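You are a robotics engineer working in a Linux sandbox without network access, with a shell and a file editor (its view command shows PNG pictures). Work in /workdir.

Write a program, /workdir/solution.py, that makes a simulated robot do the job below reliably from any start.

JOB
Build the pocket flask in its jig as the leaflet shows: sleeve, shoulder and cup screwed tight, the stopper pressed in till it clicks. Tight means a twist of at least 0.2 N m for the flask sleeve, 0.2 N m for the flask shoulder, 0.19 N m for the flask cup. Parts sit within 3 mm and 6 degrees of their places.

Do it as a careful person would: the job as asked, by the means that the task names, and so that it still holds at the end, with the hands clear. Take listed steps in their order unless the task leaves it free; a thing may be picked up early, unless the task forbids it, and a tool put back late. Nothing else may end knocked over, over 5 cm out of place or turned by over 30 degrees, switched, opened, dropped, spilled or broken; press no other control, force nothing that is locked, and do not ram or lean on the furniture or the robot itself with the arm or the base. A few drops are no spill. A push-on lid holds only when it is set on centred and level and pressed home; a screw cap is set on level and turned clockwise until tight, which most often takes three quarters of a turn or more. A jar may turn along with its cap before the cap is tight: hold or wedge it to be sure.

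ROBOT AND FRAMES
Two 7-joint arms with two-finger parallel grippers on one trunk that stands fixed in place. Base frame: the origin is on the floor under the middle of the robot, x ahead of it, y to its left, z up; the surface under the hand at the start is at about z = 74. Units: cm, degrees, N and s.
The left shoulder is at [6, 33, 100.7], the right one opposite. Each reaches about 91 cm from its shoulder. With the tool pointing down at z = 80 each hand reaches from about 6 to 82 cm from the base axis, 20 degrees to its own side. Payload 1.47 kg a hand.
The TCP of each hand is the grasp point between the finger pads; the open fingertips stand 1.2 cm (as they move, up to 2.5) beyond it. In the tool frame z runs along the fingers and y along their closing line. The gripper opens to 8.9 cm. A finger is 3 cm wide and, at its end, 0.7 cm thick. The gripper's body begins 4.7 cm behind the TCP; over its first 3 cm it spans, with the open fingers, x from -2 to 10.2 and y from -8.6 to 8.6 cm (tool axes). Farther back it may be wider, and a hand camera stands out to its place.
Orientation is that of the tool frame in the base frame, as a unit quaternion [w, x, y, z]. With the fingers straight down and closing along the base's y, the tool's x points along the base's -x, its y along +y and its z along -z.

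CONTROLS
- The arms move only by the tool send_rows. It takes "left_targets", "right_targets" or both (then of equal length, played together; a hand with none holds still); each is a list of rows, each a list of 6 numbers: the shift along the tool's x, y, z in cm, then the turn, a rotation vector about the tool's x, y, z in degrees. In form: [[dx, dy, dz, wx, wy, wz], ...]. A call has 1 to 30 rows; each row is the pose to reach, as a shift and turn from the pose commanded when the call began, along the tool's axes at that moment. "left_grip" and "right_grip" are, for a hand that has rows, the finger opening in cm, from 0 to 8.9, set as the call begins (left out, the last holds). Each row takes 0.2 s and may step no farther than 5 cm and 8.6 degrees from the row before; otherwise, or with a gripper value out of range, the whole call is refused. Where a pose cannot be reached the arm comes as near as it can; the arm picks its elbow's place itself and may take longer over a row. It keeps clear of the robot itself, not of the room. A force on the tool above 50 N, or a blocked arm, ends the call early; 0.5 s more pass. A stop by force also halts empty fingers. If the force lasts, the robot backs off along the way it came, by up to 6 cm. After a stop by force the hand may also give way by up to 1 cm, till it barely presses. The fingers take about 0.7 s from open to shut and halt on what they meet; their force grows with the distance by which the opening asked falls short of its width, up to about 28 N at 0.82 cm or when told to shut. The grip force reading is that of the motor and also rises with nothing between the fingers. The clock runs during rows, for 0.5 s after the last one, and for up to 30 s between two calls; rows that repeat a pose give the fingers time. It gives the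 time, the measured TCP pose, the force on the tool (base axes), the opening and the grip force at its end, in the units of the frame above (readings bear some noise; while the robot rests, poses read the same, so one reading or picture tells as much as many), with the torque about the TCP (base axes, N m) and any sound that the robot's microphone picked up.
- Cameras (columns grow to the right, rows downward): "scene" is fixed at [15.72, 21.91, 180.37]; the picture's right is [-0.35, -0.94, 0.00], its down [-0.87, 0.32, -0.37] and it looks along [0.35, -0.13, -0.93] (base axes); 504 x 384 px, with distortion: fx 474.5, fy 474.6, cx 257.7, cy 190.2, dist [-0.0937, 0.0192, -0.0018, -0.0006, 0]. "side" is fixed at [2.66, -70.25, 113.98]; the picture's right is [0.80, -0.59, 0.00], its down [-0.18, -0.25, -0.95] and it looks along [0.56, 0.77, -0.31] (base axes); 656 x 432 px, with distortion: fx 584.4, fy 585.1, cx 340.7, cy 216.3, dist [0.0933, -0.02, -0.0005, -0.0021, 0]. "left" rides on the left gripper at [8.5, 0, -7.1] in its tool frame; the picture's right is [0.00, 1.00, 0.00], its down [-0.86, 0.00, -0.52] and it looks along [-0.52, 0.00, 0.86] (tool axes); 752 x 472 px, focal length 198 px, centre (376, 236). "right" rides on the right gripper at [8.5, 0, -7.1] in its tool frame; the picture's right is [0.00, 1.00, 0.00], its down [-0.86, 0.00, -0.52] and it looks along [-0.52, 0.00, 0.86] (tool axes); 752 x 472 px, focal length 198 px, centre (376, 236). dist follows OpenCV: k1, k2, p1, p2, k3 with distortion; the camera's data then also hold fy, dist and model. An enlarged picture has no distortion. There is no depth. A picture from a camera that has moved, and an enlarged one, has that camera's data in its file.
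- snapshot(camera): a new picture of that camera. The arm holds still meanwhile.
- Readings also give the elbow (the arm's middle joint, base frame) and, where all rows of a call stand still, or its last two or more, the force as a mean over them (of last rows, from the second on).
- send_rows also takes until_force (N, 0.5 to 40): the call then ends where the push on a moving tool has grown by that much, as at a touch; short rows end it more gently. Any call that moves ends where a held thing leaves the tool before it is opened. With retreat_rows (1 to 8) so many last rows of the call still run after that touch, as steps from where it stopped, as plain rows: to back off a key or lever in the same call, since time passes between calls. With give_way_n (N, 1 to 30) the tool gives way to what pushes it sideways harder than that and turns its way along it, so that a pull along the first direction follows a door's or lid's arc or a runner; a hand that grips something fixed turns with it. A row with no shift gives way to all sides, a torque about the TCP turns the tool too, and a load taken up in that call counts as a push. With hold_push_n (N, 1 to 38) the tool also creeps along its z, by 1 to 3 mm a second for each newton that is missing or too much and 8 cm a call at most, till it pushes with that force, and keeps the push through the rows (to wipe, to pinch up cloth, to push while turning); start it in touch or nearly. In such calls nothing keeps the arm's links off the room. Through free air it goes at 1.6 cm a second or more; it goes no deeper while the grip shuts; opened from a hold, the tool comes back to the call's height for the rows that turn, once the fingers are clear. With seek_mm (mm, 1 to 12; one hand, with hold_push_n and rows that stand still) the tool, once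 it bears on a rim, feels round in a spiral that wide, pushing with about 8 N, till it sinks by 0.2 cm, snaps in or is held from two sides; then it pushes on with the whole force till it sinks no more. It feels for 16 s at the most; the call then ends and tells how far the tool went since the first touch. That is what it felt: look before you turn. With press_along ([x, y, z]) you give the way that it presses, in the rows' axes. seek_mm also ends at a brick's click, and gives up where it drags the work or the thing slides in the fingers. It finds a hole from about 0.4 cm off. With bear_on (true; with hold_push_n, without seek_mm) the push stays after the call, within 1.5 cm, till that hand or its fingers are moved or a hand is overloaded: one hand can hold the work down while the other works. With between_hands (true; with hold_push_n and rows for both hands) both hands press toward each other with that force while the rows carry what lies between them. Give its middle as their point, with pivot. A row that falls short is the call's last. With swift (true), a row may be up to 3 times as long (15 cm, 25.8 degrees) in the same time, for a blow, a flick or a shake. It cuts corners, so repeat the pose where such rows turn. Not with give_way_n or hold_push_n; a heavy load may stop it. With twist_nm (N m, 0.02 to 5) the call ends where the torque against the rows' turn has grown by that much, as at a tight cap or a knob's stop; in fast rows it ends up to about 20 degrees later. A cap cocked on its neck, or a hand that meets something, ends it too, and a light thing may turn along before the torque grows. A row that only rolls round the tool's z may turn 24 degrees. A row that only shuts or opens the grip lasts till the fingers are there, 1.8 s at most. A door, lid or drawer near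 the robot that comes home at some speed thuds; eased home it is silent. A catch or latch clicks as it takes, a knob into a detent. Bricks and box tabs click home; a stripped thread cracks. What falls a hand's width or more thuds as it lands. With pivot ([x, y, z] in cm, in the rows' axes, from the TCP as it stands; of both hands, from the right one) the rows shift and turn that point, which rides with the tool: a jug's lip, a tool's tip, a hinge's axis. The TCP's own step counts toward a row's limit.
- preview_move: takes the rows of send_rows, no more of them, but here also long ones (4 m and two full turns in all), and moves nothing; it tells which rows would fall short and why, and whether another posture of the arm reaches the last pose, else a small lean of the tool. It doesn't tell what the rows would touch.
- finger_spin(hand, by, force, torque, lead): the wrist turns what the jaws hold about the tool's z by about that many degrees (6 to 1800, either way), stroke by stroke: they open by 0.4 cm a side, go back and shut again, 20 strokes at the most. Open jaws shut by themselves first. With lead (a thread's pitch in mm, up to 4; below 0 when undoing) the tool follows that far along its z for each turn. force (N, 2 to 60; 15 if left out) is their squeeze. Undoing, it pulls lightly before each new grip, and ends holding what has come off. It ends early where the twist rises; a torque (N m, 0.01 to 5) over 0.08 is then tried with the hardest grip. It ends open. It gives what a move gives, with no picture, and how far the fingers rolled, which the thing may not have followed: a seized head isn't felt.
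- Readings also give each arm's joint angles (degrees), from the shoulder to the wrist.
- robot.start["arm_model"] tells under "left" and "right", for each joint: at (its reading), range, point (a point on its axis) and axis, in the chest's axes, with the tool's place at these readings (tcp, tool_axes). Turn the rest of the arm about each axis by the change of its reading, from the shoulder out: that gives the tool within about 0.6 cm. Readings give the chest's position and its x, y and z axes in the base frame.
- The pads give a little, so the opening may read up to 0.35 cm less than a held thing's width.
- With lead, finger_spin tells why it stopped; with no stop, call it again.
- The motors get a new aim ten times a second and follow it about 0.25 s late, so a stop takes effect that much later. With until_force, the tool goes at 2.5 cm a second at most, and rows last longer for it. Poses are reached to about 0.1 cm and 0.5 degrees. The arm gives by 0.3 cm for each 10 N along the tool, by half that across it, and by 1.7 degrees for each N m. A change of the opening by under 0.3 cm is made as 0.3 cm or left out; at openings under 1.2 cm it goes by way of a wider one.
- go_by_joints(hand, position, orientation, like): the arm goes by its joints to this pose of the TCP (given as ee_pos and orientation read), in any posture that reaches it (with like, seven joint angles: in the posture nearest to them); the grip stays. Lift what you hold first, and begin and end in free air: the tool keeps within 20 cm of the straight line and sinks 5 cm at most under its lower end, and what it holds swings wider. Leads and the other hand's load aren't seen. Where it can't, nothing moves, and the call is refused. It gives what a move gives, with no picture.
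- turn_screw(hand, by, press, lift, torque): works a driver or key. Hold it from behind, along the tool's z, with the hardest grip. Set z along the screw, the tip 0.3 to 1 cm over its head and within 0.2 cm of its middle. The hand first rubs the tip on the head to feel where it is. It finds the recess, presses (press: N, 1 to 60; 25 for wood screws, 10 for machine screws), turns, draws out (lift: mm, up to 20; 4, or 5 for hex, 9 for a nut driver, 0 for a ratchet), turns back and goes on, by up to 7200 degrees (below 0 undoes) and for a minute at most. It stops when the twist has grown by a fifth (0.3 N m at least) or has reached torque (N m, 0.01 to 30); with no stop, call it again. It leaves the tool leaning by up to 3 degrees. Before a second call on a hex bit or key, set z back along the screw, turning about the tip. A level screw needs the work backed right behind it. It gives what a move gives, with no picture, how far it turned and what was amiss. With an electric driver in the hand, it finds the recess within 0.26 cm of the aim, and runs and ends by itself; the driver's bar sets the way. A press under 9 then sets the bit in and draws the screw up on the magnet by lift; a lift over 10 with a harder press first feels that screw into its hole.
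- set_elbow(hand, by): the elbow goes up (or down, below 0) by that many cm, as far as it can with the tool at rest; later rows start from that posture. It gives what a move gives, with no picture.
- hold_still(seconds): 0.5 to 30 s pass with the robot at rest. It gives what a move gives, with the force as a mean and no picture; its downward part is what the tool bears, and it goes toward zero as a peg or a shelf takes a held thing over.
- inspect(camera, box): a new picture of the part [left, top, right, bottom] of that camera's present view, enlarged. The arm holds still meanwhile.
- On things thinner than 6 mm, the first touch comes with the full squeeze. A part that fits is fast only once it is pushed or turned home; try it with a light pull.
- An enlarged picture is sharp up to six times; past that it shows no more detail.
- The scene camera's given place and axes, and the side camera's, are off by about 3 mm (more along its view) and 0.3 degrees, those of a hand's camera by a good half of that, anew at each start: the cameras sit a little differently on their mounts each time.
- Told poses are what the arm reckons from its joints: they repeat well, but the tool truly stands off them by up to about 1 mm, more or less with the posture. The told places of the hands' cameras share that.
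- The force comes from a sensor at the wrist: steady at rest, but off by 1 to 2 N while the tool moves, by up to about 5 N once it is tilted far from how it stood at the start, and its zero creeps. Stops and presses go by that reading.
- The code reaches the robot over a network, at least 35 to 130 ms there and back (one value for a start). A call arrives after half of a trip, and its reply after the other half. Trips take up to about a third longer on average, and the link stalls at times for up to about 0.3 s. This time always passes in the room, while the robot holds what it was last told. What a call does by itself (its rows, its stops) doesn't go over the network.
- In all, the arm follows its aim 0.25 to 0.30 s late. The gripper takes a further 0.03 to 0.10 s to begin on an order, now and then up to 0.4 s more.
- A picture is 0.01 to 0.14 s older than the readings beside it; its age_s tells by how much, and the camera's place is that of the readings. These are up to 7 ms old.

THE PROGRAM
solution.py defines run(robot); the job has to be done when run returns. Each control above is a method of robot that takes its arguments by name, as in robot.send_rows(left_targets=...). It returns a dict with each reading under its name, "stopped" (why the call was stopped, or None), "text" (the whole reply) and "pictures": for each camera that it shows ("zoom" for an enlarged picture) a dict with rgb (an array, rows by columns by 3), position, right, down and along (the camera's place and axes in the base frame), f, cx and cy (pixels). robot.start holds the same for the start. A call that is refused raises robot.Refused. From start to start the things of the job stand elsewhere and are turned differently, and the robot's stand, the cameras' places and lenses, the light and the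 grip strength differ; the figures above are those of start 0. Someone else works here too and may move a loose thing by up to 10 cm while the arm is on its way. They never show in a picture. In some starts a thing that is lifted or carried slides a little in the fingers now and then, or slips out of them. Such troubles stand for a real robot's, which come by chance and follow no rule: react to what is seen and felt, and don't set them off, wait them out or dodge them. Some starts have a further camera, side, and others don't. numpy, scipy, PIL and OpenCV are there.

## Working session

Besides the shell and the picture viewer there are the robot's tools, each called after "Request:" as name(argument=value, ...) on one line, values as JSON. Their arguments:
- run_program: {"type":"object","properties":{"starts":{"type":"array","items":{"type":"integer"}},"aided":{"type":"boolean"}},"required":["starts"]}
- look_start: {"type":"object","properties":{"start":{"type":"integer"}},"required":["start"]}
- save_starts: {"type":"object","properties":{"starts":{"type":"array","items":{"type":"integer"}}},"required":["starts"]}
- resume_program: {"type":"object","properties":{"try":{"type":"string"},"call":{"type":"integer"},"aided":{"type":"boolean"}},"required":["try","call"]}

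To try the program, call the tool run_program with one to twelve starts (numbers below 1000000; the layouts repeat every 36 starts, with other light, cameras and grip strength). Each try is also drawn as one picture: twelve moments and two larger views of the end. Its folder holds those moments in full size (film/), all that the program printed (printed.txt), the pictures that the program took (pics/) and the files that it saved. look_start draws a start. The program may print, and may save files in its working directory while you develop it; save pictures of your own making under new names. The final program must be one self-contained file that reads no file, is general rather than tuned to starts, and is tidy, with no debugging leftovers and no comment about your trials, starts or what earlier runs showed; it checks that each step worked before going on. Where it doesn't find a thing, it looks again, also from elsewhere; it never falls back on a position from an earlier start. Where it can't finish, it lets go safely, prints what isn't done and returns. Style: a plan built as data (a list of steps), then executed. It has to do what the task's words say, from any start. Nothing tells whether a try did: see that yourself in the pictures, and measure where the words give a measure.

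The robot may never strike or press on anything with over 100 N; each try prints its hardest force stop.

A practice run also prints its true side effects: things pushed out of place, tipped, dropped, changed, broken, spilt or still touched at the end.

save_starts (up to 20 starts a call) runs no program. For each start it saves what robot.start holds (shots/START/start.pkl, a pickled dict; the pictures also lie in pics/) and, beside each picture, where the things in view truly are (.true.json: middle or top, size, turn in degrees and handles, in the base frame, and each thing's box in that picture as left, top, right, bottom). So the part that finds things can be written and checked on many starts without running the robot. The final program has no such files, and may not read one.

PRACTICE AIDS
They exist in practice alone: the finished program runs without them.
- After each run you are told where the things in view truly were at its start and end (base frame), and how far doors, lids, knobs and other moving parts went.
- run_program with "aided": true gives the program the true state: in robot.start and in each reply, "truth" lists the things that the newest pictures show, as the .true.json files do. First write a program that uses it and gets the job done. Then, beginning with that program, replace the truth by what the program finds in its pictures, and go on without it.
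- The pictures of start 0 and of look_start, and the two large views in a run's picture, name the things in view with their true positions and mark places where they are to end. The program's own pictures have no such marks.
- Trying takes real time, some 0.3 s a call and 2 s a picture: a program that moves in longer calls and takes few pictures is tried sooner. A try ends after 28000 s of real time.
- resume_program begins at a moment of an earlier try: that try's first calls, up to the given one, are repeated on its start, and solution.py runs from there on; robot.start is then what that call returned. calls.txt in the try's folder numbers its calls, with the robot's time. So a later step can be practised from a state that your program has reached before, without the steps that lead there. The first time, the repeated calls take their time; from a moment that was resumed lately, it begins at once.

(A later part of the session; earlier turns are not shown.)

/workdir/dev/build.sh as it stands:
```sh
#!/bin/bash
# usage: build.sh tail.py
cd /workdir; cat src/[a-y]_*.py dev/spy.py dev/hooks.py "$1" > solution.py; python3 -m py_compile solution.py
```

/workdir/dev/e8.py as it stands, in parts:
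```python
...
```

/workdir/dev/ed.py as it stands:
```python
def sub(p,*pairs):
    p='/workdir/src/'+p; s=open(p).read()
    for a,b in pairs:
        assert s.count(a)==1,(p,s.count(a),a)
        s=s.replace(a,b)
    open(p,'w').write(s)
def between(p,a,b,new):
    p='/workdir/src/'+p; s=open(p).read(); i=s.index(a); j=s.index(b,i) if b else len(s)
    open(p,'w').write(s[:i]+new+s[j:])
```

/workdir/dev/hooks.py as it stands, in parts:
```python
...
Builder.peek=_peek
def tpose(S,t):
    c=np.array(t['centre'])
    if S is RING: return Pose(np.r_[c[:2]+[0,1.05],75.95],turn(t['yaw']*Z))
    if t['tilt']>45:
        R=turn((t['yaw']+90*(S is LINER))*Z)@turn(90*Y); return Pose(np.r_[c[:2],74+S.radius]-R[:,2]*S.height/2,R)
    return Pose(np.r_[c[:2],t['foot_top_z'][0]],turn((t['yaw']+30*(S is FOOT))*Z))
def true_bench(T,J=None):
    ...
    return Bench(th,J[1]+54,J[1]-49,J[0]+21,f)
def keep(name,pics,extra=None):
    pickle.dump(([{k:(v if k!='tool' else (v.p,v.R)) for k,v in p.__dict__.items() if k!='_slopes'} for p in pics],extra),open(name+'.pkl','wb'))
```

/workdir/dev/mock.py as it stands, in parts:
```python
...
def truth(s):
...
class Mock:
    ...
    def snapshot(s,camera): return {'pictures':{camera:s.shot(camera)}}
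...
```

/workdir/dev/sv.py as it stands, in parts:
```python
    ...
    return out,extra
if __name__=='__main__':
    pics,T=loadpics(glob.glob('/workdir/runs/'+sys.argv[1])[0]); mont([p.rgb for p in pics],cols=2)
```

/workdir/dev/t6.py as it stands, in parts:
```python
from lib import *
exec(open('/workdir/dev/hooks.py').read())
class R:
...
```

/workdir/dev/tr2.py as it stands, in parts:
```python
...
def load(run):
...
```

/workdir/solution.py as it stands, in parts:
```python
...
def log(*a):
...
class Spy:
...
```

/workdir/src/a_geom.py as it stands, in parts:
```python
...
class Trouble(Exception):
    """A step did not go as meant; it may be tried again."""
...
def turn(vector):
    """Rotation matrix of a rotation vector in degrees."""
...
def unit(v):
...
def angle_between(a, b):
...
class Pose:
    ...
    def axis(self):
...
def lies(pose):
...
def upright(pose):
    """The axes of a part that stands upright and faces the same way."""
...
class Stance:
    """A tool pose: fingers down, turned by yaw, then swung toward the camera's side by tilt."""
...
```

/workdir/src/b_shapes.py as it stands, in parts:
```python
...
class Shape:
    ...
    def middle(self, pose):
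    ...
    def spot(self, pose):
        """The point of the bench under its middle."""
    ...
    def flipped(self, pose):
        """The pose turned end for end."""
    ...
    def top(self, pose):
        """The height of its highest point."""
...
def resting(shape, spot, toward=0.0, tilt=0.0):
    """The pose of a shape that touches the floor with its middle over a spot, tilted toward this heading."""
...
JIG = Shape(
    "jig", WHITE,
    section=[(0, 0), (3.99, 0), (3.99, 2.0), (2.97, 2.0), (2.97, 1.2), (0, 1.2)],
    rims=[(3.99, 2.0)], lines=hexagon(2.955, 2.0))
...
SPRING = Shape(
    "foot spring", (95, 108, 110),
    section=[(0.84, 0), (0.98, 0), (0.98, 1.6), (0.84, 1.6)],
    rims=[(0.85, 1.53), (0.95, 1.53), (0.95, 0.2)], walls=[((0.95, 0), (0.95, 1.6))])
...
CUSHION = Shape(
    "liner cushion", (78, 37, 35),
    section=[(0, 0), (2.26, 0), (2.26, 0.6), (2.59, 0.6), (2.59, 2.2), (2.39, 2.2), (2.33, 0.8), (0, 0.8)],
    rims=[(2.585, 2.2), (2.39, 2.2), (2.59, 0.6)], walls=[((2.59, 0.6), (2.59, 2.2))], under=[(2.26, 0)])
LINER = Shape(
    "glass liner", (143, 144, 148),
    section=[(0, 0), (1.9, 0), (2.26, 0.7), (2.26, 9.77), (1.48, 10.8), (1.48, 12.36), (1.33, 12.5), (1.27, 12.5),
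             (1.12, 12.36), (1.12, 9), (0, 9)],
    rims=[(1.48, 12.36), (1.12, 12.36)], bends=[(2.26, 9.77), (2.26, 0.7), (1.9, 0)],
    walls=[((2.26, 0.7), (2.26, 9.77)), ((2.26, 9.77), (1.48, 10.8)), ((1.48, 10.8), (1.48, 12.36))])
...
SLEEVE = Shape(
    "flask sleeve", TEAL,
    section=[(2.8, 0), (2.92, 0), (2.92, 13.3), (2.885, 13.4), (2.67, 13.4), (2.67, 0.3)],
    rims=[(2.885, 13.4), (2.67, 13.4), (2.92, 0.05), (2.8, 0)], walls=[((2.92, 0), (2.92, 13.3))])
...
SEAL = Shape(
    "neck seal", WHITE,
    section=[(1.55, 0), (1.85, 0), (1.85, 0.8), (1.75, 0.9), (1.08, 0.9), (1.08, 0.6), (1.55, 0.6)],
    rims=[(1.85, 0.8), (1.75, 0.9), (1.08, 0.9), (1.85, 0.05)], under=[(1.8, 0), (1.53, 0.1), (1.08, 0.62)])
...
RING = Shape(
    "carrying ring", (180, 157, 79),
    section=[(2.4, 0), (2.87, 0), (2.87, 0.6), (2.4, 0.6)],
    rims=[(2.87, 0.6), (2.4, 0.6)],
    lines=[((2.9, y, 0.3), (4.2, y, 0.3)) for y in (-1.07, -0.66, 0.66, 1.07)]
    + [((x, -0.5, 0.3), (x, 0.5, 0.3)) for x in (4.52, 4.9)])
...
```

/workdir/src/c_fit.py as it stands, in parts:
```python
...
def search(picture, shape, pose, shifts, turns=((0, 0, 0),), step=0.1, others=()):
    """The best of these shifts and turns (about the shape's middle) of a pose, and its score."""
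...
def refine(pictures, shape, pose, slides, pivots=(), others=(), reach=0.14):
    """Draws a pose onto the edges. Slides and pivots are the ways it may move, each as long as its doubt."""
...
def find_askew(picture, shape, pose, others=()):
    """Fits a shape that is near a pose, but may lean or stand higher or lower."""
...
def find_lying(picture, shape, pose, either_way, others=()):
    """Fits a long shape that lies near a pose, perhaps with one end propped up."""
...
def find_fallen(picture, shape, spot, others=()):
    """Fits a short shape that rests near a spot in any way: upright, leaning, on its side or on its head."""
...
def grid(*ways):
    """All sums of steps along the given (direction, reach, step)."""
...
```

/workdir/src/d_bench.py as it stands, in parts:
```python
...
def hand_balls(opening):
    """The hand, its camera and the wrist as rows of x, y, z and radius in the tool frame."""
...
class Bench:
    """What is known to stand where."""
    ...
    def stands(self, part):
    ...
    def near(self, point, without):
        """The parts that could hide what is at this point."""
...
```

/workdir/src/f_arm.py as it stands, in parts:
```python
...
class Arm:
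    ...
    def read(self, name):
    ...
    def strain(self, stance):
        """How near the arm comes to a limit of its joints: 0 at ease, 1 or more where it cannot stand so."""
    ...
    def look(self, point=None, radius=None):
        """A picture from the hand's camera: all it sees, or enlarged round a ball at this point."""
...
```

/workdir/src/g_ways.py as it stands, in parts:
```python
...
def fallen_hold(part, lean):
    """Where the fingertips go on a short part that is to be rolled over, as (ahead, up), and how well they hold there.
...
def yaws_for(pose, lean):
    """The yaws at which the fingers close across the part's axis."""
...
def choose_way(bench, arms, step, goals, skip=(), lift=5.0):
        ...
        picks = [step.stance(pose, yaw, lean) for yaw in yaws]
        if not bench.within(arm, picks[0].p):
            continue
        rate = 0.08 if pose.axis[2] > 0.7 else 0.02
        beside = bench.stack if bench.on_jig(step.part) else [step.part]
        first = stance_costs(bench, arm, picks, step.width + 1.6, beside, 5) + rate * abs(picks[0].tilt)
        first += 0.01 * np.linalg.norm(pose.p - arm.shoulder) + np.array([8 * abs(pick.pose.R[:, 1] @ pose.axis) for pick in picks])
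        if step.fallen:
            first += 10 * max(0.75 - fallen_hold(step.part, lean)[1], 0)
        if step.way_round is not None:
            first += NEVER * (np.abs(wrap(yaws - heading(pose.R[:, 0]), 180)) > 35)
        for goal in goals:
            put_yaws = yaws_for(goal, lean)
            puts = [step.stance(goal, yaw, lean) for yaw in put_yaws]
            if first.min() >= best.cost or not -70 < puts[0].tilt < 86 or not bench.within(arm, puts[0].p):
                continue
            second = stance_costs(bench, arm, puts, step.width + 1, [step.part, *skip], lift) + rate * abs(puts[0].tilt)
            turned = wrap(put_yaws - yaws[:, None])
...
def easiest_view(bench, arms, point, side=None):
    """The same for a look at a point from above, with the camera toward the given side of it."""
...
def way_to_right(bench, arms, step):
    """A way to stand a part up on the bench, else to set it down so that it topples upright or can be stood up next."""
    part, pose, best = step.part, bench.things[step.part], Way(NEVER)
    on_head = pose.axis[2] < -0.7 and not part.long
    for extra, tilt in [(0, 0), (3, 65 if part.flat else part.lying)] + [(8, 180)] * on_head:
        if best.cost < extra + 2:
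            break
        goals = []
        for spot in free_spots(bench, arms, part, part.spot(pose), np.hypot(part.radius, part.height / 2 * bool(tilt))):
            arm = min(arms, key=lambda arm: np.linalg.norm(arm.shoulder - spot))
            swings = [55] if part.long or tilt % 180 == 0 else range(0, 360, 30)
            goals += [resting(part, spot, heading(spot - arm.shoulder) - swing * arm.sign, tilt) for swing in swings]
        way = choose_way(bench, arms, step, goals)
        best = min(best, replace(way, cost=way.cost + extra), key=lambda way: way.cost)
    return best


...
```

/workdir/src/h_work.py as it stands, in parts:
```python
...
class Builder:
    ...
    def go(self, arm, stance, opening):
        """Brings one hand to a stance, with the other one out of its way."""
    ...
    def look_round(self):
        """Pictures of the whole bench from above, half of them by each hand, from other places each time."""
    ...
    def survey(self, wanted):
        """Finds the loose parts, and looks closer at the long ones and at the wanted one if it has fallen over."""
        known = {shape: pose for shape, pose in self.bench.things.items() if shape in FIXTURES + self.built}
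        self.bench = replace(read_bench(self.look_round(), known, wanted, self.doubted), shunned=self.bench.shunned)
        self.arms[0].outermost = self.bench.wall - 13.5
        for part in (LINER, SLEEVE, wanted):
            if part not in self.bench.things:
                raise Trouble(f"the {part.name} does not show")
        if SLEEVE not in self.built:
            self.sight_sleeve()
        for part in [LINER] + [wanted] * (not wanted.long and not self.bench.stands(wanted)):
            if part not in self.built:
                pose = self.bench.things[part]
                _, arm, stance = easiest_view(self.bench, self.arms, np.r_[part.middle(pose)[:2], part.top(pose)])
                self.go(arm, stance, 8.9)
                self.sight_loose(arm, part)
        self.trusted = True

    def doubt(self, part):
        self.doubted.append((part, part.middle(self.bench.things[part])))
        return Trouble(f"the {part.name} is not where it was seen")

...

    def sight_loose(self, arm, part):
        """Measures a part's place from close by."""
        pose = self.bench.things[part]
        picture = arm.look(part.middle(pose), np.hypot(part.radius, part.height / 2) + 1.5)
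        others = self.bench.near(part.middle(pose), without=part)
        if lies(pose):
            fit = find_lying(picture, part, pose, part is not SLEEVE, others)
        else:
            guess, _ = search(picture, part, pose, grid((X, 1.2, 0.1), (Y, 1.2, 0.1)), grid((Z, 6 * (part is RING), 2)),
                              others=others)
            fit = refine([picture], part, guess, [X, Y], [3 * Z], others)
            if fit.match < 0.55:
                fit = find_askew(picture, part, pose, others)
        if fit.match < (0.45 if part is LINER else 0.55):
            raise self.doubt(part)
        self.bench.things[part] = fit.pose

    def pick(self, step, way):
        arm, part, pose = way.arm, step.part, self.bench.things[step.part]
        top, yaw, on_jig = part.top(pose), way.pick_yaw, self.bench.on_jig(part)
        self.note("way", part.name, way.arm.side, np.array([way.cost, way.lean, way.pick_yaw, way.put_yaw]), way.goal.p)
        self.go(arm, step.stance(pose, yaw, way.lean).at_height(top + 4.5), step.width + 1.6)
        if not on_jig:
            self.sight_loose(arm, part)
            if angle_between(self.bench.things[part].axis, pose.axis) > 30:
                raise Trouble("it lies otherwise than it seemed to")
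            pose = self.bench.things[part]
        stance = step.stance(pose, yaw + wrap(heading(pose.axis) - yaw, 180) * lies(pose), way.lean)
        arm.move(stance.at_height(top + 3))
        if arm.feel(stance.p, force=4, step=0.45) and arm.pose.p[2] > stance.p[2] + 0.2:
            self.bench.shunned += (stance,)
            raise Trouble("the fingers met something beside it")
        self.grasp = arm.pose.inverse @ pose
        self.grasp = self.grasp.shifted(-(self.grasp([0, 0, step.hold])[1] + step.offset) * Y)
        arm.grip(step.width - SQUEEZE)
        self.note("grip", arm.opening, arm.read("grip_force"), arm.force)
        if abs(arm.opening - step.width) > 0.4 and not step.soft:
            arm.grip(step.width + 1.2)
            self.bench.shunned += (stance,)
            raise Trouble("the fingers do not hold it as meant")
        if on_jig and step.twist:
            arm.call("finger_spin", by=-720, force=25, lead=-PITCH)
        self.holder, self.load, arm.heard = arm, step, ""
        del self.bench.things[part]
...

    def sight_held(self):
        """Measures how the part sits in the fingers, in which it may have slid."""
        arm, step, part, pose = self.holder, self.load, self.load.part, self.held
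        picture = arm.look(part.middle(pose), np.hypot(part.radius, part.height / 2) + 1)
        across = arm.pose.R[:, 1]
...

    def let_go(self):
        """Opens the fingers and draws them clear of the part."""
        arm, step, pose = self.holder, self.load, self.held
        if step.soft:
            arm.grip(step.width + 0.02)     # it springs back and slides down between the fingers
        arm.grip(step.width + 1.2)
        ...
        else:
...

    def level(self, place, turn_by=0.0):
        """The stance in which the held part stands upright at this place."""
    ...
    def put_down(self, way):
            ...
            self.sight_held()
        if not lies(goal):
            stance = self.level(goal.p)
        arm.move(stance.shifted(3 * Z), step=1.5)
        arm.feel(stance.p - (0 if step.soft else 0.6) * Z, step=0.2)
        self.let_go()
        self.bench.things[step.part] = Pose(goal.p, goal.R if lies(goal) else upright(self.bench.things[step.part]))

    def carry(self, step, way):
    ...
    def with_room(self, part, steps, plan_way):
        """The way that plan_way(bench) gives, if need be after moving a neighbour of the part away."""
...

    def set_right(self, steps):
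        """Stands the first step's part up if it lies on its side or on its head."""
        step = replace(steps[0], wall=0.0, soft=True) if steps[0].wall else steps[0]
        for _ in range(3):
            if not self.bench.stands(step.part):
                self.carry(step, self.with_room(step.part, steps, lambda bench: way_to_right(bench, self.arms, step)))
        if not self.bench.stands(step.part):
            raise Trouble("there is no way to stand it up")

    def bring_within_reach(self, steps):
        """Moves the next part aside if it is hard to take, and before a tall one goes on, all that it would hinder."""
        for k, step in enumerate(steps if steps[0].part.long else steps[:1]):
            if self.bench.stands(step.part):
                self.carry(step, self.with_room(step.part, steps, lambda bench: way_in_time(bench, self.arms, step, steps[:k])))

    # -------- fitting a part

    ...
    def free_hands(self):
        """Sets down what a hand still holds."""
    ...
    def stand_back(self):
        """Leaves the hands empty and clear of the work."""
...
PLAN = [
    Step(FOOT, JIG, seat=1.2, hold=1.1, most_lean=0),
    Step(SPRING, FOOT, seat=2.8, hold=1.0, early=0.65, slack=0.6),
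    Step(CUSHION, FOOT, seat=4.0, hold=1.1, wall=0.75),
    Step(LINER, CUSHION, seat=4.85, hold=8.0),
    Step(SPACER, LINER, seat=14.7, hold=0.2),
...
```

```bash
cd /workdir/dev && cat > p1.py <<'EOF'
from ed import *
sub('g_ways.py',('''            first += 10 * max(0.75 - fallen_hold(step.part, lean)[1], 0)
''','''            first += np.interp(fallen_hold(step.part, lean)[1], [0.1, 0.2, 0.6], [20, 2, 0])
'''),
('''    on_head = pose.axis[2] < -0.7 and not part.long
    for extra, tilt in [(0, 0), (3, 65 if part.flat else part.lying)] + [(8, 180)] * on_head:
''','''    stages = [(0, 0), (8 if lies(pose) and not (part.long or part.flat) else 3, 65 if part.flat else part.lying)]
    for extra, tilt in stages + [(12, 180)] * (not lies(pose) and not part.long):
'''))
between('h_work.py','''        for part in [LINER] + [wanted]''','''    def doubt''','''        if LINER not in self.built:
            self.look_closer(LINER)
        if self.surveys > 1 and not wanted.long:
            self.look_closer(wanted)
        self.trusted = True

    def look_closer(self, part):
        """Makes out how a part lies, if need be from a second side."""
        pose, side = self.bench.things[part], None
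        for _ in range(2):
            _, arm, stance = easiest_view(self.bench, self.arms, np.r_[part.spot(pose)[:2], part.top(pose)], side)
            self.go(arm, stance, 8.9)
            if self.sight_loose(arm, part, any_way=True):
                return
            side = turn(stance.yaw * Z) @ Y
        raise self.doubt(part)

''')
between('h_work.py','''    def sight_loose''','''    def pick''','''    def sight_loose(self, arm, part, any_way=False):
        """Measures a part's place from close by, with any_way also its tilt; tells whether it showed."""
        pose = self.bench.things[part]
        picture = arm.look(part.middle(pose), np.hypot(part.radius, part.height / 2) + 1.5 + any_way)
        others = self.bench.near(part.middle(pose), without=part)
        if part.long and lies(pose):
            fit = find_lying(picture, part, pose, part is not SLEEVE, others)
        elif not part.long and part is not RING and (any_way or not self.bench.stands(part)):
            fit = find_fallen(picture, part, part.spot(pose), others)
        else:
            guess, _ = search(picture, part, pose, grid((X, 1.2, 0.1), (Y, 1.2, 0.1)), grid((Z, 6 * (part is RING), 2)),
                              others=others)
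            fit = refine([picture], part, guess, [X, Y], [3 * Z], others)
            if fit.match < 0.55:
                fit = find_askew(picture, part, pose, others)
        self.note("loose", part.name, part.middle(fit.pose), fit.pose.axis, round(fit.match, 2))
        if fit.match > (0.45 if part is LINER else 0.55):
            self.bench.things[part] = fit.pose
        return self.bench.things[part] is fit.pose

''')
sub('h_work.py',('''            self.sight_loose(arm, part)
            if angle_between(self.bench.things[part].axis, pose.axis) > 30:
                raise Trouble("it lies otherwise than it seemed to")
            pose = self.bench.things[part]
''','''            if not self.sight_loose(arm, part):
                raise self.doubt(part)
            seen = self.bench.things[part]
            pose = min([seen] + [part.flipped(seen)] * (part is SPRING), key=lambda way: -way.axis @ pose.axis), pose
            if angle_between(pose[0].axis, pose[1].axis) > 30:
                raise Trouble("it lies otherwise than it seemed to")
            pose = pose[0]
'''),
('''        arm, step, part, pose = self.holder, self.load, self.load.part, self.held
''','''        arm, step, pose = self.holder, self.load, self.held
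        part = step.part.all_round if step.fallen else step.part
'''),
('''        if not lies(goal):
            stance = self.level(goal.p)
''','''        if goal.axis[2] > 0.7:
            stance = self.level(goal.p)
'''),
('''        self.bench.things[step.part] = Pose(goal.p, goal.R if lies(goal) else upright(self.bench.things[step.part]))
''','''        self.bench.things[step.part] = Pose(goal.p, upright(self.bench.things[step.part])) if goal.axis[2] > 0.7 else goal
'''))
between('h_work.py','''    def set_right''','''    def bring_within''','''    def set_right(self, steps):
        """Stands the first step's part up if it lies on its side or on its head."""
        part = steps[0].part
        step = replace(steps[0], wall=0.0, soft=part in (CUSHION, SEAL), fallen=not part.long)
        for _ in range(4):
            if self.bench.stands(part):
                return
            way = self.with_room(part, steps, lambda bench: way_to_right(bench, self.arms, step))
            self.carry(step, way)
            if way.arm and step.fallen:
                if part.flat and lies(way.goal):    # it topples over its lower edge
                    self.bench.things[part] = resting(part, part.spot(way.goal) - unit(way.goal.axis * [1, 1, 0]) * part.radius * 0.8)
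                self.look_closer(part)
        raise Trouble("it does not stand yet")

''')
EOF
python3 p1.py; cat mock.py | head -120
```

```text
# ideal robot with stubbed sight: exercises the logic and watches elbows, wrists and clearances
import sys,os,pickle,json,glob,time,numpy as np
_d='/tmp/mock'+os.environ.get('MK',''); os.makedirs(_d,exist_ok=True); os.chdir(_d)
G={}; exec(compile(open('/workdir/solution.py').read(),'solution.py','exec'),G); globals().update({k:v for k,v in G.items() if k[0]!='_'})
def truth(s):
    T={}
    for f in sorted(glob.glob(f'/workdir/shots/{s}/pics/*.true.json')):
        for t in json.load(open(f))['things']: T[t['name']]=t
    return T
class Mock:
    class Refused(Exception): pass
    def __init__(s,n):
        s.start=pickle.load(open(f'/workdir/shots/{n}/start.pkl','rb')); s.T=truth(n); s.start['truth']=list(s.T.values()); s.r={k:v for k,v in s.start.items() if k!='pictures'}
        s.arm={h:Arm(s,h) for h in('left','right')}; s.pose={h:a.pose for h,a in s.arm.items()}; s.j={h:np.array(s.start[h+'_joint angles']) for h in s.arm}
        s.rows=0; s.swings=0; s.worst=dict(elbow=-99,q6=99,margin=99,miss=0,gap=99); s.where={}; s.n=0
        s.wall=s.T['carrying ring']['centre'][1]+24.6+54
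    def out(s,**k):
        s.n+=1
        for h,p in s.pose.items():
            x,y,z,w=Rotation.from_matrix(p.R).as_quat(); s.r[h+'_ee_pos']=p.p.tolist(); s.r[h+'_orientation']=[w,x,y,z]; s.r[h+'_joint angles']=s.j[h].tolist()
        return {**s.r,'stopped':None,**k}
    def bad(s,key,v,sign):
        if sign*v>sign*s.worst[key]:
            s.worst[key]=round(float(v),1); f=sys._getframe(2); names=[]
            while f:
                if f.f_code.co_filename=='solution.py' and f.f_code.co_name not in('call','send','follow','move','run','build','fit'): names.append(f.f_code.co_name)
                if 'step' in f.f_locals and hasattr(f.f_locals['step'],'part'): part=f.f_locals['step'].part.name.split()[-1]; names.append('') if 0 else None; s.part=part
                f=f.f_back
            s.where[key]=getattr(s,'part','')+':'+'/'.join(names[:2])
    def send_rows(s,**k):
        h='left' if 'left_targets' in k else 'right'; p0=s.pose[h]; rows=k[h+'_targets']; assert 1<=len(rows)<=30; last=p0; c=s.arm[h].chain
        o='right' if h=='left' else 'left'
        for r in rows:
            p=p0@Pose(np.array(r[:3]),turn(r[3:])); d=last.inverse@p
            assert np.linalg.norm(d.p)<=5 and np.linalg.norm(Rotation.from_matrix(d.R).as_rotvec(degrees=True))<=8.6,('row too long',d.p)
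            last=p; j=s.j[h]=c.track(s.j[h],p); t,pts,_=c.forward(j); s.rows+=1
            if h=='left': s.bad('elbow',pts[3][1]-s.wall,1)
            s.bad('q6',abs(j[5]),-1); s.bad('margin',np.minimum(j-c.range[:,0],c.range[:,1]-j).min(),-1); s.bad('miss',np.linalg.norm(t.p-p.p),1)
            A=p(HB[:,:3]); B=s.pose[o](HB[:,:3]); s.bad('gap',(np.linalg.norm(A[:,None]-B,axis=-1)-HB[:,3]-HB[:,3:]).min(),-1)
        s.pose[h]=last
        if h+'_grip' in k:
            g=k[h+'_grip']; s.r[h+'_gripper_width']=g+.9 if all(np.allclose(r,0,atol=1e-6) for r in rows) and g<s.r[h+'_gripper_width']-2 else g
        return s.out(**({'heard':'snap'} if k.get('hold_push_n',0)>20 else {}))
    def go_by_joints(s,hand,position,orientation,like=None):
        w,x,y,z=orientation; s.pose[hand]=Pose(np.array(position),Rotation.from_quat([x,y,z,w]).as_matrix()); s.j[hand]=s.arm[hand].chain.track(np.array(like,float),s.pose[hand]); s.swings+=1; return s.out()
    def finger_spin(s,hand,**k): return s.out(**{'stopped':'the twist at the wrist rose','fingers rolled':530})
    def shot(s,h):
        if h not in s.pose: return dict(rgb=np.zeros((8,8,3),np.uint8))
        A=CAMERA_AXES@s.pose[h].R.T; return dict(rgb=np.zeros((472,752,3),np.uint8),right=A[0],down=A[1],along=A[2],f=198,cx=376,cy=236)
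    def snapshot(s,camera): return {'pictures':{camera:s.shot(camera)}}
    def inspect(s,camera,box): assert 0<=box[0]<box[2]<=752 and 0<=box[1]<box[3]<=472,box; return {'pictures':{'zoom':s.shot(camera)}}
HB=hand_balls(6)[::12]; HB=np.r_[HB,hand_balls(6)[-5:]]
G['search']=lambda picture,shape,pose,*a,**k:(pose,1.); G['refine']=lambda pictures,shape,pose,*a,**k:Fit(pose,1.); G['keep']=lambda *a:None
if os.path.exists('/workdir/dev/mock_extra.py'): exec(open('/workdir/dev/mock_extra.py').read())
for n in map(int,sys.argv[1:]):
    open('log.txt','w'); m=Mock(n); t=time.time(); G['run'](m)
    print(n,'calls',m.n,'rows',m.rows,'swings',m.swings,'%.0fs'%(time.time()-t),' '.join(f'{k} {v}({m.where[k]})' if {'elbow':v>-13,'q6':v<12,'margin':v<5,'miss':v>.3,'gap':v<4}[k] else '' for k,v in m.worst.items()),open('log.txt').read().split('\n')[-2][:80],flush=True)
```

```bash
cd /workdir/dev && cat > p1.py <<'EOF'
from ed import *
sub('h_work.py',('''            seen = self.bench.things[part]
            pose = min([seen] + [part.flipped(seen)] * (part is SPRING), key=lambda way: -way.axis @ pose.axis), pose
            if angle_between(pose[0].axis, pose[1].axis) > 30:
                raise Trouble("it lies otherwise than it seemed to")
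            pose = pose[0]
''','''            if angle_between(self.bench.things[part].axis, pose.axis) > 30:
                raise Trouble("it lies otherwise than it seemed to")
            pose = self.bench.things[part]
'''),
('''        if fit.match > (0.45 if part is LINER else 0.55):
            self.bench.things[part] = fit.pose
        return self.bench.things[part] is fit.pose
''','''        if fit.match < (0.45 if part is LINER else 0.55):
            return False
        ends_alike = part is SPRING and fit.pose.axis @ pose.axis < -0.5
        self.bench.things[part] = part.flipped(fit.pose) if ends_alike else fit.pose
        return True
'''))
EOF
python3 p1.py; python3 res.py 024_start0 2>&1 | head -1 > e10.py; cat e8.py | head -8 | grep -v '^_run' >> e10.py; cat >> e10.py <<'EOF'
def run(robot):
    r=_spy[0]=Spy(robot); r.start=dict(robot.start); r.start['arm_model']=ARM_MODEL; r.start.setdefault('pictures',{})
    b=Builder(r); b.surveys=1; steps=[s for s in PLAN if not s.part.long]
    def tru(S):
        r.snapshot(camera='scene'); t=r.truth[S.name]; b.note('TRUTH',S.name,t['centre'],'tilt',t['tilt'],'yaw',t['yaw']); return t
    b.look_round()
    for k,st in enumerate(steps):
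        if r.truth[st.part.name]['tilt']<45 or st.part is RING: continue
        tru(st.part)
        for attempt in range(3):
            try:
                b.free_hands(); b.survey(st.part); b.set_right(steps[k:]+steps[:k]); b.note('RIGHTED',st.part.name,attempt); break
            except Trouble as e: b.note('TROUBLE',st.part.name,e)
        tru(st.part)
    b.stand_back(); log('END')
EOF
cd /workdir && dev/build.sh dev/e10.py && head -c 300 dev/e10.py && grep -c . solution.py
```

```text
ARM_MODEL={'left': {'at': [37.12, -23.45, -15.81, 122.98, -6.3, 79.74, -156.44], 'range': [[-175.0, 175.0], [-116.0, 118.0], [-175.0, 175.0], [-3.0, 181.0], [-175.0, 175.0], [-95.0, 178.0], [-175.0, 175.0]], 'point': [[6.0, 33.0, 0.0], [6.0, 33.0, 0.0], [-3.3, 40.03, 26.88], [1.26, 38.38, 28.89], [31587
```

Request:
resume_program(try="024_start0", call=178, aided=true)

```text
start 0: the program ran to its end; ended at 3856 s after 1191 calls; force stops 0; side effects: none; picture: runs/025_start0/film.png
truly, at the start (base frame, cm): flask foot middle [37.0, 34.3, 75.6], turned 117.0 degrees; foot spring middle [69.8, 6.1, 74.8], turned 68.0 degrees; liner cushion middle [42.9, 25.8, 75.1], turned 94.0 degrees; slim glass liner middle [39.7, -7.7, 80.2], turned 60.0 degrees; spacer ring middle [40.5, 46.5, 74.6], turned 94.0 degrees; neck seal middle [66.1, -26.5, 74.4], turned -11.0 degrees; carrying ring middle [62.5, -15.6, 76.3], turned -90.0 degrees; inner beaker middle [49.5, -23.4, 75.3], turned 82.0 degrees; flask sleeve middle [59.3, 38.9, 76.9], turned -173.0 degrees; flask shoulder middle [53.8, -2.3, 76.0], turned 3.0 degrees; flask stopper middle [41.8, -18.6, 75.3], turned -74.0 degrees; flask cup middle [52.4, -10.5, 76.0], turned -106.0 degrees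; temperature probe middle [45.7, -41.4, 74.7], turned 0.0 degrees; temperature probe middle [37.7, -41.4, 74.7], turned 0.0 degrees; temperature probe middle [41.7, -42.6, 74.7], turned 0.0 degrees; temperature probe middle [49.7, -42.6, 74.7], turned 0.0 degrees
truly, at the end (base frame, cm): flask foot middle [45.9, 37.1, 75.6], turned -47.0 degrees; foot spring middle [48.8, 54.5, 75.0], turned 40.0 degrees; liner cushion middle [45.4, 14.1, 75.1], turned 28.0 degrees; slim glass liner middle [39.7, -7.7, 80.2], turned 60.0 degrees; spacer ring middle [52.4, -12.7, 74.6], turned 170.0 degrees; neck seal middle [62.5, -32.6, 74.4], turned -48.0 degrees; carrying ring middle [62.5, -15.6, 76.3], turned -90.0 degrees; inner beaker middle [38.4, 9.1, 76.3], turned -127.0 degrees; flask sleeve middle [59.3, 38.9, 76.9], turned -173.0 degrees; flask shoulder middle [48.2, -5.1, 76.7], turned 26.0 degrees; flask stopper middle [55.4, 3.6, 76.5], turned -115.0 degrees; flask cup middle [56.5, -26.6, 76.0], turned 37.0 degrees; temperature probe middle [45.7, -41.4, 74.7], turned 0.0 degrees; test flask middle [64.5, -45.0, 83.9], turned -90.0 degrees; temperature probe middle [49.7, -42.6, 74.7], turned 0.0 degrees; temperature probe middle [41.7, -42.6, 74.7], turned 0.0 degrees
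```

```bash
cd /workdir && grep -v '^    ' runs/025_start0/log.txt | grep -v SURVEY | cut -c1-170
```

```text
 [34 502s] TRUTH foot spring [58.2, 52.0, 75.0] tilt 90 yaw 39.0
 [74 599s] end 0.1 0.63 0.15
 [78 614s] loose glass liner [39.71  -7.483 79.97 ] [-0.005 -0.002  1.   ] 0.72
 [82 637s] loose foot spring [59.4  52.4  74.98] [0. 1. 0.] 0.05
 [86 679s] loose foot spring [58.7  51.9  74.98] [ 0.5   -0.866  0.   ] 0.06
 [86 679s] TROUBLE foot spring the foot spring is not where it was seen
 [119 757s] end 0.1 0.68 0.11
 [123 772s] loose glass liner [39.739 -7.512 79.932] [-0.005  0.001  1.   ] 0.72
 [127 790s] loose foot spring [42.6  -3.05 74.8 ] [0. 0. 1.] 0.59
 [127 790s] RIGHTED foot spring 1
 [128 790s] TRUTH foot spring [48.8, 54.5, 75.0] tilt 90 yaw 40.0
 [129 790s] TRUTH spacer ring [37.3, 9.3, 74.6] tilt 180 yaw 168.0
 [165 876s] end 0.1 0.65 0.14
 [169 891s] loose glass liner [39.712 -7.496 79.953] [-0.005  0.001  1.   ] 0.76
 [174 917s] loose spacer ring [37.135  9.279 74.767] [-0.001  0.    -1.   ] 1.0
 [174 917s] way spacer ring right [ 12.584 180.    340.    340.   ] [38.6  7.2 75.2]
 [178 945s] loose spacer ring [37.531  9.328 74.373] [ 0.001  0.003 -1.   ] 0.98
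 [181 953s] grip 5.17 27.5 [0.67 0.42 1.16]
 [192 982s] loose spacer ring [38.239  7.309 74.788] [-0.     0.001 -1.   ] 1.0
 [192 982s] way spacer ring right [ 12.576 180.    310.    310.   ] [38.6  7.2 75.2]
 [196 1010s] loose spacer ring [38.629  7.247 74.37 ] [ 0.     0.004 -1.   ] 0.99
 [199 1019s] grip 5.2 27.0 [ 0.69 -0.14  1.33]
 [210 1047s] loose spacer ring [38.275  7.406 74.783] [-0.001  0.001 -1.   ] 1.0
 [210 1047s] way spacer ring right [ 12.578 180.    160.    160.   ] [38.6  7.2 75.2]
 [214 1077s] loose spacer ring [38.286  7.483 74.356] [ 0.005  0.003 -1.   ] 1.0
 [217 1085s] grip 5.17 28.0 [ 0.49 -0.27  1.04]
 [228 1114s] loose spacer ring [38.661  7.047 74.77 ] [-0.001  0.001 -1.   ] 1.0
 [228 1114s] way spacer ring right [ 12.577 180.    150.    150.   ] [38.6  7.2 75.2]
 [232 1143s] loose spacer ring [38.655  7.148 74.354] [ 0.006  0.002 -1.   ] 1.0
 [235 1152s] grip 5.2 27.1 [ 0.72 -0.28  0.67]
 [246 1182s] loose spacer ring [38.65   7.068 74.761] [-0.  0. -1.] 1.0
 [246 1182s] TROUBLE spacer ring it does not stand yet
 [280 1269s] end 0.1 0.61 0.18
 [284 1285s] loose glass liner [39.715 -7.477 79.989] [-0.005 -0.001  1.   ] 0.69
 [288 1309s] loose spacer ring [38.694  7.094 74.802] [-0.     0.001 -1.   ] 1.0
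 [288 1309s] way spacer ring right [ 12.581 180.    340.    340.   ] [38.6  5.2 75.2]
 [292 1337s] loose spacer ring [39.081  7.079 74.382] [ 0.     0.004 -1.   ] 0.99
 [295 1345s] grip 5.17 27.8 [0.9  0.26 0.37]
 [307 1376s] loose spacer ring [38.204  5.283 74.759] [-0.001  0.001 -1.   ] 1.0
 [307 1376s] way spacer ring right [ 12.569 180.    330.    330.   ] [38.6  5.2 75.2]
 [311 1405s] loose spacer ring [38.578  5.26  74.349] [-0.     0.004 -1.   ] 0.98
 [314 1413s] grip 5.2 27.0 [1.18 0.77 0.58]
 [326 1443s] loose spacer ring [38.273  5.375 74.798] [-0.     0.001 -1.   ] 1.0
 [326 1443s] way spacer ring right [ 12.567 180.    340.    340.   ] [38.6  5.2 75.2]
 [330 1472s] loose spacer ring [38.672  5.394 74.372] [-0.     0.003 -1.   ] 0.99
 [333 1480s] grip 5.17 27.8 [1.41 0.77 1.34]
 [345 1511s] loose spacer ring [38.228  5.247 74.77 ] [-0.     0.001 -1.   ] 1.0
 [345 1511s] way spacer ring right [ 12.571 180.    320.    320.   ] [48.6 -6.8 75.2]
 [349 1539s] loose spacer ring [38.587  5.221 74.365] [ 0.     0.004 -1.   ] 0.99
 [352 1547s] grip 5.2 27.4 [1.49 0.13 0.29]
 [363 1577s] loose spacer ring [48.354 -6.611 74.369] [ 0.005  0.    -1.   ] 1.0
 [363 1577s] TROUBLE spacer ring it does not stand yet
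 [398 1666s] end 0.1 0.56 0.14
 [402 1682s] loose glass liner [39.721 -7.502 79.958] [-0.004  0.001  1.   ] 0.73
 [405 1695s] loose spacer ring [48.336 -6.604 74.356] [ 0.004  0.    -1.   ] 0.99
 [405 1695s] way spacer ring right [ 12.593 180.    330.    330.   ] [ 52.6 -12.8  75.2]
 [410 1717s] loose spacer ring [48.697 -6.769 74.337] [ 0.002  0.003 -1.   ] 0.97
 [413 1726s] grip 5.24 23.3 [1.37 0.56 0.32]
 [425 1754s] loose spacer ring [ 52.546 -12.471  74.399] [ 0.002 -0.002 -1.   ] 0.99
 [425 1754s] way spacer ring right [ 12.574 180.    330.    330.   ] [ 52.6 -12.8  75.2]
 [429 1776s] loose spacer ring [ 52.703 -12.724  74.388] [ 0.001  0.002 -1.   ] 0.98
 [432 1784s] grip 5.24 23.9 [ 0.96  0.56 -1.18]
 [444 1812s] loose spacer ring [ 52.524 -12.569  74.42 ] [ 0.002 -0.002 -1.   ] 1.0
 [444 1812s] way spacer ring right [ 12.573 180.    320.    320.   ] [ 52.6 -12.8  75.2]
 [448 1833s] loose spacer ring [ 52.719 -12.829  74.381] [ 0.001  0.003 -1.   ] 0.97
 [451 1841s] grip 5.2 22.5 [ 0.74  0.56 -0.36]
 [463 1868s] loose spacer ring [ 52.551 -12.453  74.404] [ 0.002 -0.002 -1.   ] 1.0
 [463 1868s] way spacer ring right [ 12.575 180.    330.    330.   ] [ 52.6 -12.8  75.2]
 [467 1890s] loose spacer ring [ 52.744 -12.683  74.375] [ 0.001  0.002 -1.   ] 0.98
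 [470 1897s] grip 5.24 23.0 [0.34 0.72 0.39]
 [482 1925s] loose spacer ring [ 52.45  -12.491  74.379] [ 0.003 -0.002 -1.   ] 1.0
 [482 1925s] TROUBLE spacer ring it does not stand yet
 [483 1925s] TRUTH spacer ring [52.4, -12.7, 74.6] tilt 180 yaw 170.0
 [484 1925s] TRUTH neck seal [63.7, -32.6, 74.4] tilt 180 yaw -46.0
 [519 2016s] end 0.1 0.54 0.13
 [521 2023s] end 2.8 0.54 0.55
 [521 2023s] TROUBLE neck seal the flask sleeve is not where it was seen
 [555 2104s] end 0.1 0.56 0.14
 [559 2119s] loose glass liner [39.706 -7.497 79.977] [-0.005 -0.002  1.   ] 0.74
 [562 2136s] loose neck seal [ 63.779 -32.755  74.272] [ 0.002 -0.003 -1.   ] 0.94
 [562 2136s] way neck seal right [ 13.92 165.   290.   290.  ] [ 62.6 -32.8  74.9]
 [565 2147s] loose neck seal [ 63.858 -32.752  74.307] [ 0.002  0.003 -1.   ] 0.96
 [568 2154s] grip 2.84 1.5 [ 0.86 -0.05  0.96]
 [579 2175s] loose neck seal [ 62.657 -32.837  74.266] [ 0.001 -0.001 -1.   ] 0.93
 [579 2175s] way neck seal right [ 13.907 165.    290.    290.   ] [ 62.6 -32.8  74.9]
 [582 2189s] loose neck seal [ 62.702 -32.834  74.315] [ 0.002  0.003 -1.   ] 0.96
 [585 2196s] grip 2.72 1.4 [0.07 0.01 1.72]
 [596 2216s] loose neck seal [ 62.67  -32.807  74.248] [ 0.001 -0.001 -1.   ] 0.95
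 [596 2216s] way neck seal right [ 13.91 165.   290.   290.  ] [ 62.6 -32.8  74.9]
 [599 2230s] loose neck seal [ 62.735 -32.826  74.321] [ 0.002  0.004 -1.   ] 0.96
 [602 2237s] grip 2.87 1.6 [ 0.3  -0.02  1.91]
 [613 2258s] loose neck seal [ 62.59  -32.812  74.25 ] [ 0.001 -0.003 -1.   ] 0.94
 [613 2258s] way neck seal right [ 13.906 165.    280.    280.   ] [ 62.6 -32.8  74.9]
 [616 2269s] loose neck seal [ 62.634 -32.832  74.304] [ 0.003  0.002 -1.   ] 0.96
 [619 2276s] grip 2.87 1.9 [ 1.47 -0.34  1.47]
 [630 2296s] loose neck seal [ 62.663 -32.767  74.242] [ 0.002 -0.001 -1.   ] 0.93
 [630 2296s] TROUBLE neck seal it does not stand yet
 [667 2388s] end 0.1 0.56 0.13
 [671 2403s] loose glass liner [39.71  -7.5   79.935] [-0.004  0.001  1.   ] 0.72
 [674 2420s] loose neck seal [ 62.622 -32.75   74.279] [ 0.002 -0.001 -1.   ] 0.92
 [674 2420s] way neck seal right [ 13.916 165.    290.    290.   ] [ 62.6 -32.8  74.9]
 [677 2436s] loose neck seal [ 62.69  -32.761  74.297] [ 0.001  0.003 -1.   ] 0.95
 [680 2443s] grip 2.84 0.9 [ 0.93 -0.12  0.93]
 [691 2463s] loose neck seal [ 62.683 -32.757  74.252] [ 0.003 -0.002 -1.   ] 0.95
 [691 2463s] way neck seal right [ 13.923 165.    290.    290.   ] [ 62.6 -32.8  74.9]
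 [694 2477s] loose neck seal [ 62.723 -32.762  74.304] [ 0.003  0.003 -1.   ] 0.95
 [697 2484s] grip 2.84 1.2 [ 0.7  -0.48  1.47]
 [708 2505s] loose neck seal [ 62.592 -32.842  74.268] [ 0.001 -0.001 -1.   ] 0.93
 [708 2505s] way neck seal right [ 13.909 165.    290.    290.   ] [ 62.6 -32.8  74.9]
 [711 2519s] loose neck seal [ 62.686 -32.839  74.301] [ 0.003  0.003 -1.   ] 0.95
 [714 2526s] grip 2.84 1.8 [ 1.32 -0.91  1.33]
 [725 2546s] loose neck seal [ 62.575 -32.747  74.264] [ 0.003 -0.001 -1.   ] 0.91
 [725 2546s] way neck seal right [ 13.923 165.    290.    290.   ] [ 62.6 -32.8  74.9]
 [728 2560s] loose neck seal [ 62.666 -32.738  74.309] [ 0.003  0.002 -1.   ] 0.94
 [731 2567s] grip 2.84 1.8 [ 0.52 -0.56  1.55]
 [742 2588s] loose neck seal [ 62.603 -32.735  74.275] [ 0.002 -0.001 -1.   ] 0.93
 [742 2588s] TROUBLE neck seal it does not stand yet
 [743 2588s] TRUTH neck seal [62.5, -32.6, 74.4] tilt 180 yaw -48.0
 [744 2588s] TRUTH flask shoulder [70.0, -25.9, 76.0] tilt 180 yaw 1.0
 [781 2673s] end 0.1 0.59 0.14
 [785 2688s] loose glass liner [39.704 -7.537 79.905] [-0.005  0.003  1.   ] 0.74
 [789 2702s] loose flask shoulder [ 70.166 -25.696  75.739] [ 0.006  0.006 -1.   ] 0.9
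 [789 2702s] way flask shoulder right [  5.526 155.    300.    303.513] [49.661 -6.403 77.196]
 [793 2719s] loose flask shoulder [ 70.272 -26.094  75.863] [ 0.002  0.004 -1.   ] 0.87
 [796 2728s] grip 5.71 27.8 [ 1.2  -0.06  1.39]
 [809 2761s] loose flask shoulder [48.24  -4.778 76.333] [-0.489  0.798 -0.352] 0.57
 [809 2761s] TROUBLE flask shoulder it does not stand yet
 [847 2859s] end 0.1 0.62 0.18
 [851 2874s] loose glass liner [39.734 -7.512 80.015] [-0.005 -0.001  1.   ] 0.71
 [854 2884s] loose flask shoulder [48.094 -4.884 76.355] [-0.467  0.808 -0.36 ] 0.53
 [857 2895s] loose flask shoulder [48.297 -4.936 76.558] [-0.508  0.797 -0.325] 0.6
 [857 2895s] TROUBLE flask shoulder it does not stand yet
 [895 2995s] end 0.1 0.58 0.16
 [899 3010s] loose glass liner [39.732 -7.519 80.25 ] [0. 0. 1.] 0.56
 [902 3017s] loose flask shoulder [48.071 -4.888 76.373] [-0.475  0.8   -0.366] 0.55
 [905 3028s] loose flask shoulder [48.28  -4.953 76.567] [-0.511  0.795 -0.327] 0.61
 [905 3028s] TROUBLE flask shoulder it does not stand yet
 [906 3028s] TRUTH flask shoulder [48.2, -5.1, 76.7] tilt 108 yaw 26.0
 [907 3028s] TRUTH inner beaker [41.7, -1.9, 75.3] tilt 180 yaw -137.0
 [944 3127s] end 0.1 0.6 0.16
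 [948 3142s] loose glass liner [39.716 -7.574 80.25 ] [0. 0. 1.] 0.56
 [952 3150s] loose inner beaker [41.712 -1.691 75.088] [ 0.002  0.004 -1.   ] 0.73
 [952 3150s] way flask shoulder right [  1.16   0.   340.   340.  ] [ 42.6 -18.8  74. ]
 [957 3169s] loose flask shoulder [48.363 -5.259 76.316] [-0.482 -0.495  0.723] 0.32
 [957 3169s] TROUBLE inner beaker the flask shoulder is not where it was seen
 [996 3266s] end 0.1 0.55 0.16
 [1000 3281s] loose glass liner [39.698 -7.515 80.011] [-0.006 -0.001  1.   ] 0.68
 [1003 3296s] loose inner beaker [41.722 -2.011 75.102] [ 0.004  0.001 -1.   ] 0.78
 [1003 3296s] way inner beaker right [   8.647 -125.     100.     139.29 ] [ 47.585 -19.648  76.21 ]
 [1007 3314s] loose inner beaker [41.809 -2.117 75.616] [-0.07   0.307  0.949] 0.7
 [1007 3314s] TROUBLE inner beaker it lies otherwise than it seemed to
 [1043 3408s] end 0.1 0.59 0.14
 [1047 3423s] loose glass liner [39.739 -7.553 80.25 ] [0. 0. 1.] 0.55
 [1051 3431s] loose inner beaker [41.692 -1.672 75.085] [ 0.002  0.005 -1.   ] 0.76
 [1051 3431s] way inner beaker right [  9.56 143.   290.   143.88] [37.55   9.966 76.21 ]
 [1056 3451s] loose inner beaker [41.88  -1.956 75.29 ] [ 0.001  0.009 -1.   ] 0.81
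 [1059 3458s] grip 4.52 25.4 [1.84 0.94 1.44]
 [1072 3502s] loose inner beaker [38.919  9.524 75.736] [-0.815  0.579  0.013] 0.67
 [1072 3502s] way inner beaker right [  5.58  53.   324.63 140.  ] [38.6  9.2 74. ]
 [1076 3522s] loose inner beaker [38.729  9.435 76.244] [-0.802  0.597  0.034] 0.72
 [1079 3530s] grip 4.49 24.6 [1.64 1.32 2.4 ]
 [1092 3570s] loose inner beaker [38.314  9.26  75.524] [ 0.006  0.005 -1.   ] 0.81
 [1092 3570s] way inner beaker right [   5.779 -125.     140.     139.29 ] [ 47.585 -19.648  76.21 ]
 [1096 3593s] loose inner beaker [38.572  9.26  75.158] [ 0.031  0.065 -0.997] 0.72
 [1099 3600s] grip 4.49 25.0 [1.9  2.14 3.47]
 [1110 3628s] loose inner beaker [ 46.856 -18.57   75.713] [-0.756  0.654 -0.004] 0.66
 [1110 3628s] way inner beaker right [ 10.905  89.    319.149 323.88 ] [39.65   8.434 76.21 ]
 [1114 3646s] loose inner beaker [ 46.971 -18.926  76.189] [-0.758  0.652 -0.001] 0.78
 [1117 3654s] grip 4.52 25.1 [ 2.11  0.34 -0.32]
 [1129 3689s] loose inner beaker [38.525  9.203 76.093] [-0.801  0.598  0.018] 0.71
 [1129 3689s] TROUBLE inner beaker it does not stand yet
 [1130 3689s] TRUTH inner beaker [38.4, 9.1, 76.3] tilt 90 yaw -127.0
 [1131 3689s] TRUTH flask cup [49.9, -29.9, 76.8] tilt 90 yaw 164.0
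 [1164 3772s] end 0.1 0.56 0.14
 [1168 3787s] loose glass liner [39.731 -7.485 80.01 ] [-0.005 -0.002  1.   ] 0.74
 [1171 3798s] loose flask cup [ 49.735 -29.888  76.53 ] [0.291 0.957 0.008] 0.75
 [1171 3798s] way flask cup right [  3.088  53.    253.055 100.   ] [ 56.6 -26.8  74. ]
 [1174 3811s] loose flask cup [ 49.904 -30.26   76.715] [0.28  0.96  0.013] 0.92
 [1177 3820s] grip 5.53 23.8 [ 2.69 -0.18  0.61]
 [1188 3845s] loose flask cup [ 56.629 -26.47   75.816] [-0.013 -0.016  1.   ] 0.98
 [1188 3845s] RIGHTED flask cup 0
 [1189 3845s] TRUTH flask cup [56.5, -26.6, 76.0] tilt 0 yaw 37.0
END
```

```bash
cd /workdir/dev && grep -h '\] end ' ../runs/02[0-3]*/log.txt ../runs/01[89]*/log.txt | awk '{print $5}' | sort | tr '\n' ' '; cat > r1.py <<'EOF'
from lib import *
exec(open('/workdir/dev/hooks.py').read().split('def tpose')[1].join(['def tpose','']).split('def keep')[0])
class Rb: pass
def setup(n,built=0):
    r=Rb(); r.start=pickle.load(open(f'/workdir/shots/{n}/start.pkl','rb')); arms=[Arm(r,'left'),Arm(r,'right')]
    b=true_bench(truth(n)); arms[0].outermost=b.wall-13.5
    for st in PLAN[:built]: b.things[st.part]=Pose(b.things[JIG].p+st.seat*Z)
    return b,arms
if __name__=='__main__':
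    b,arms=setup(0); b=Bench({JIG:Pose(np.array([200,0,74.]))}); arm=arms[1]
    for k in (4,6,7):
        st=replace(PLAN[k],fallen=True); S=st.part
        for tilt,leans in ((180,(143,155,-106,-115)),(65,(143,155,-106,-115)),(108,(76,68,-38,-30,155)),(0,(76,68,-38,-30))):
            if (tilt==65)!=S.flat and tilt!=180: continue
            for lean in leans:
                pose=resting(S,np.array([50,-15,74.]),0,tilt); s=st.stance(pose,yaws_for(pose,lean)[0],lean)
                room=b.room([s.pose],hand_balls(st.width+1.6))[0]
                ok=[y for y in range(0,360,30) if max(arm.strain(Stance(s.p+r*Z,y,s.tilt*sh)) for r,sh in [(0,1),(5,1)]+[(5,.5)]*(abs(s.tilt)>45))<1]
                print(S.name[-6:],'tilt',tilt,'lean',lean,'tool tilt %.0f room %.2f'%(s.tilt,room),ok)
EOF
python3 r1.py
```

```text
0.09 0.16 0.27 0.29 0.35 0.36 0.43 0.62 0.65 0.67 0.68 0.68 0.68 0.7 0.7 0.71 0.71 0.71 0.71 0.71 0.72 0.72 0.72 0.72 0.73 0.73 0.73 0.73 0.74 0.74 0.75 0.75 0.75 0.76 0.76 0.76 0.77 0.78 0.79 0.79 0.82 0.82 0.88 0.89 0.9 0.91 0.91 0.93 0.93 0.93 0.94 Traceback (most recent call last):
  File "/workdir/dev/r1.py", line 18, in <module>
    ok=[y for y in range(0,360,30) if max(arm.strain(Stance(s.p+r*Z,y,s.tilt*sh)) for r,sh in [(0,1),(5,1)]+[(5,.5)]*(abs(s.tilt)>45))<1]
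                                                                                                            ~~~~~~~~^^~~~~~~~~~~~~~~~
TypeError: can't multiply sequence by non-int of type 'numpy.bool'
```

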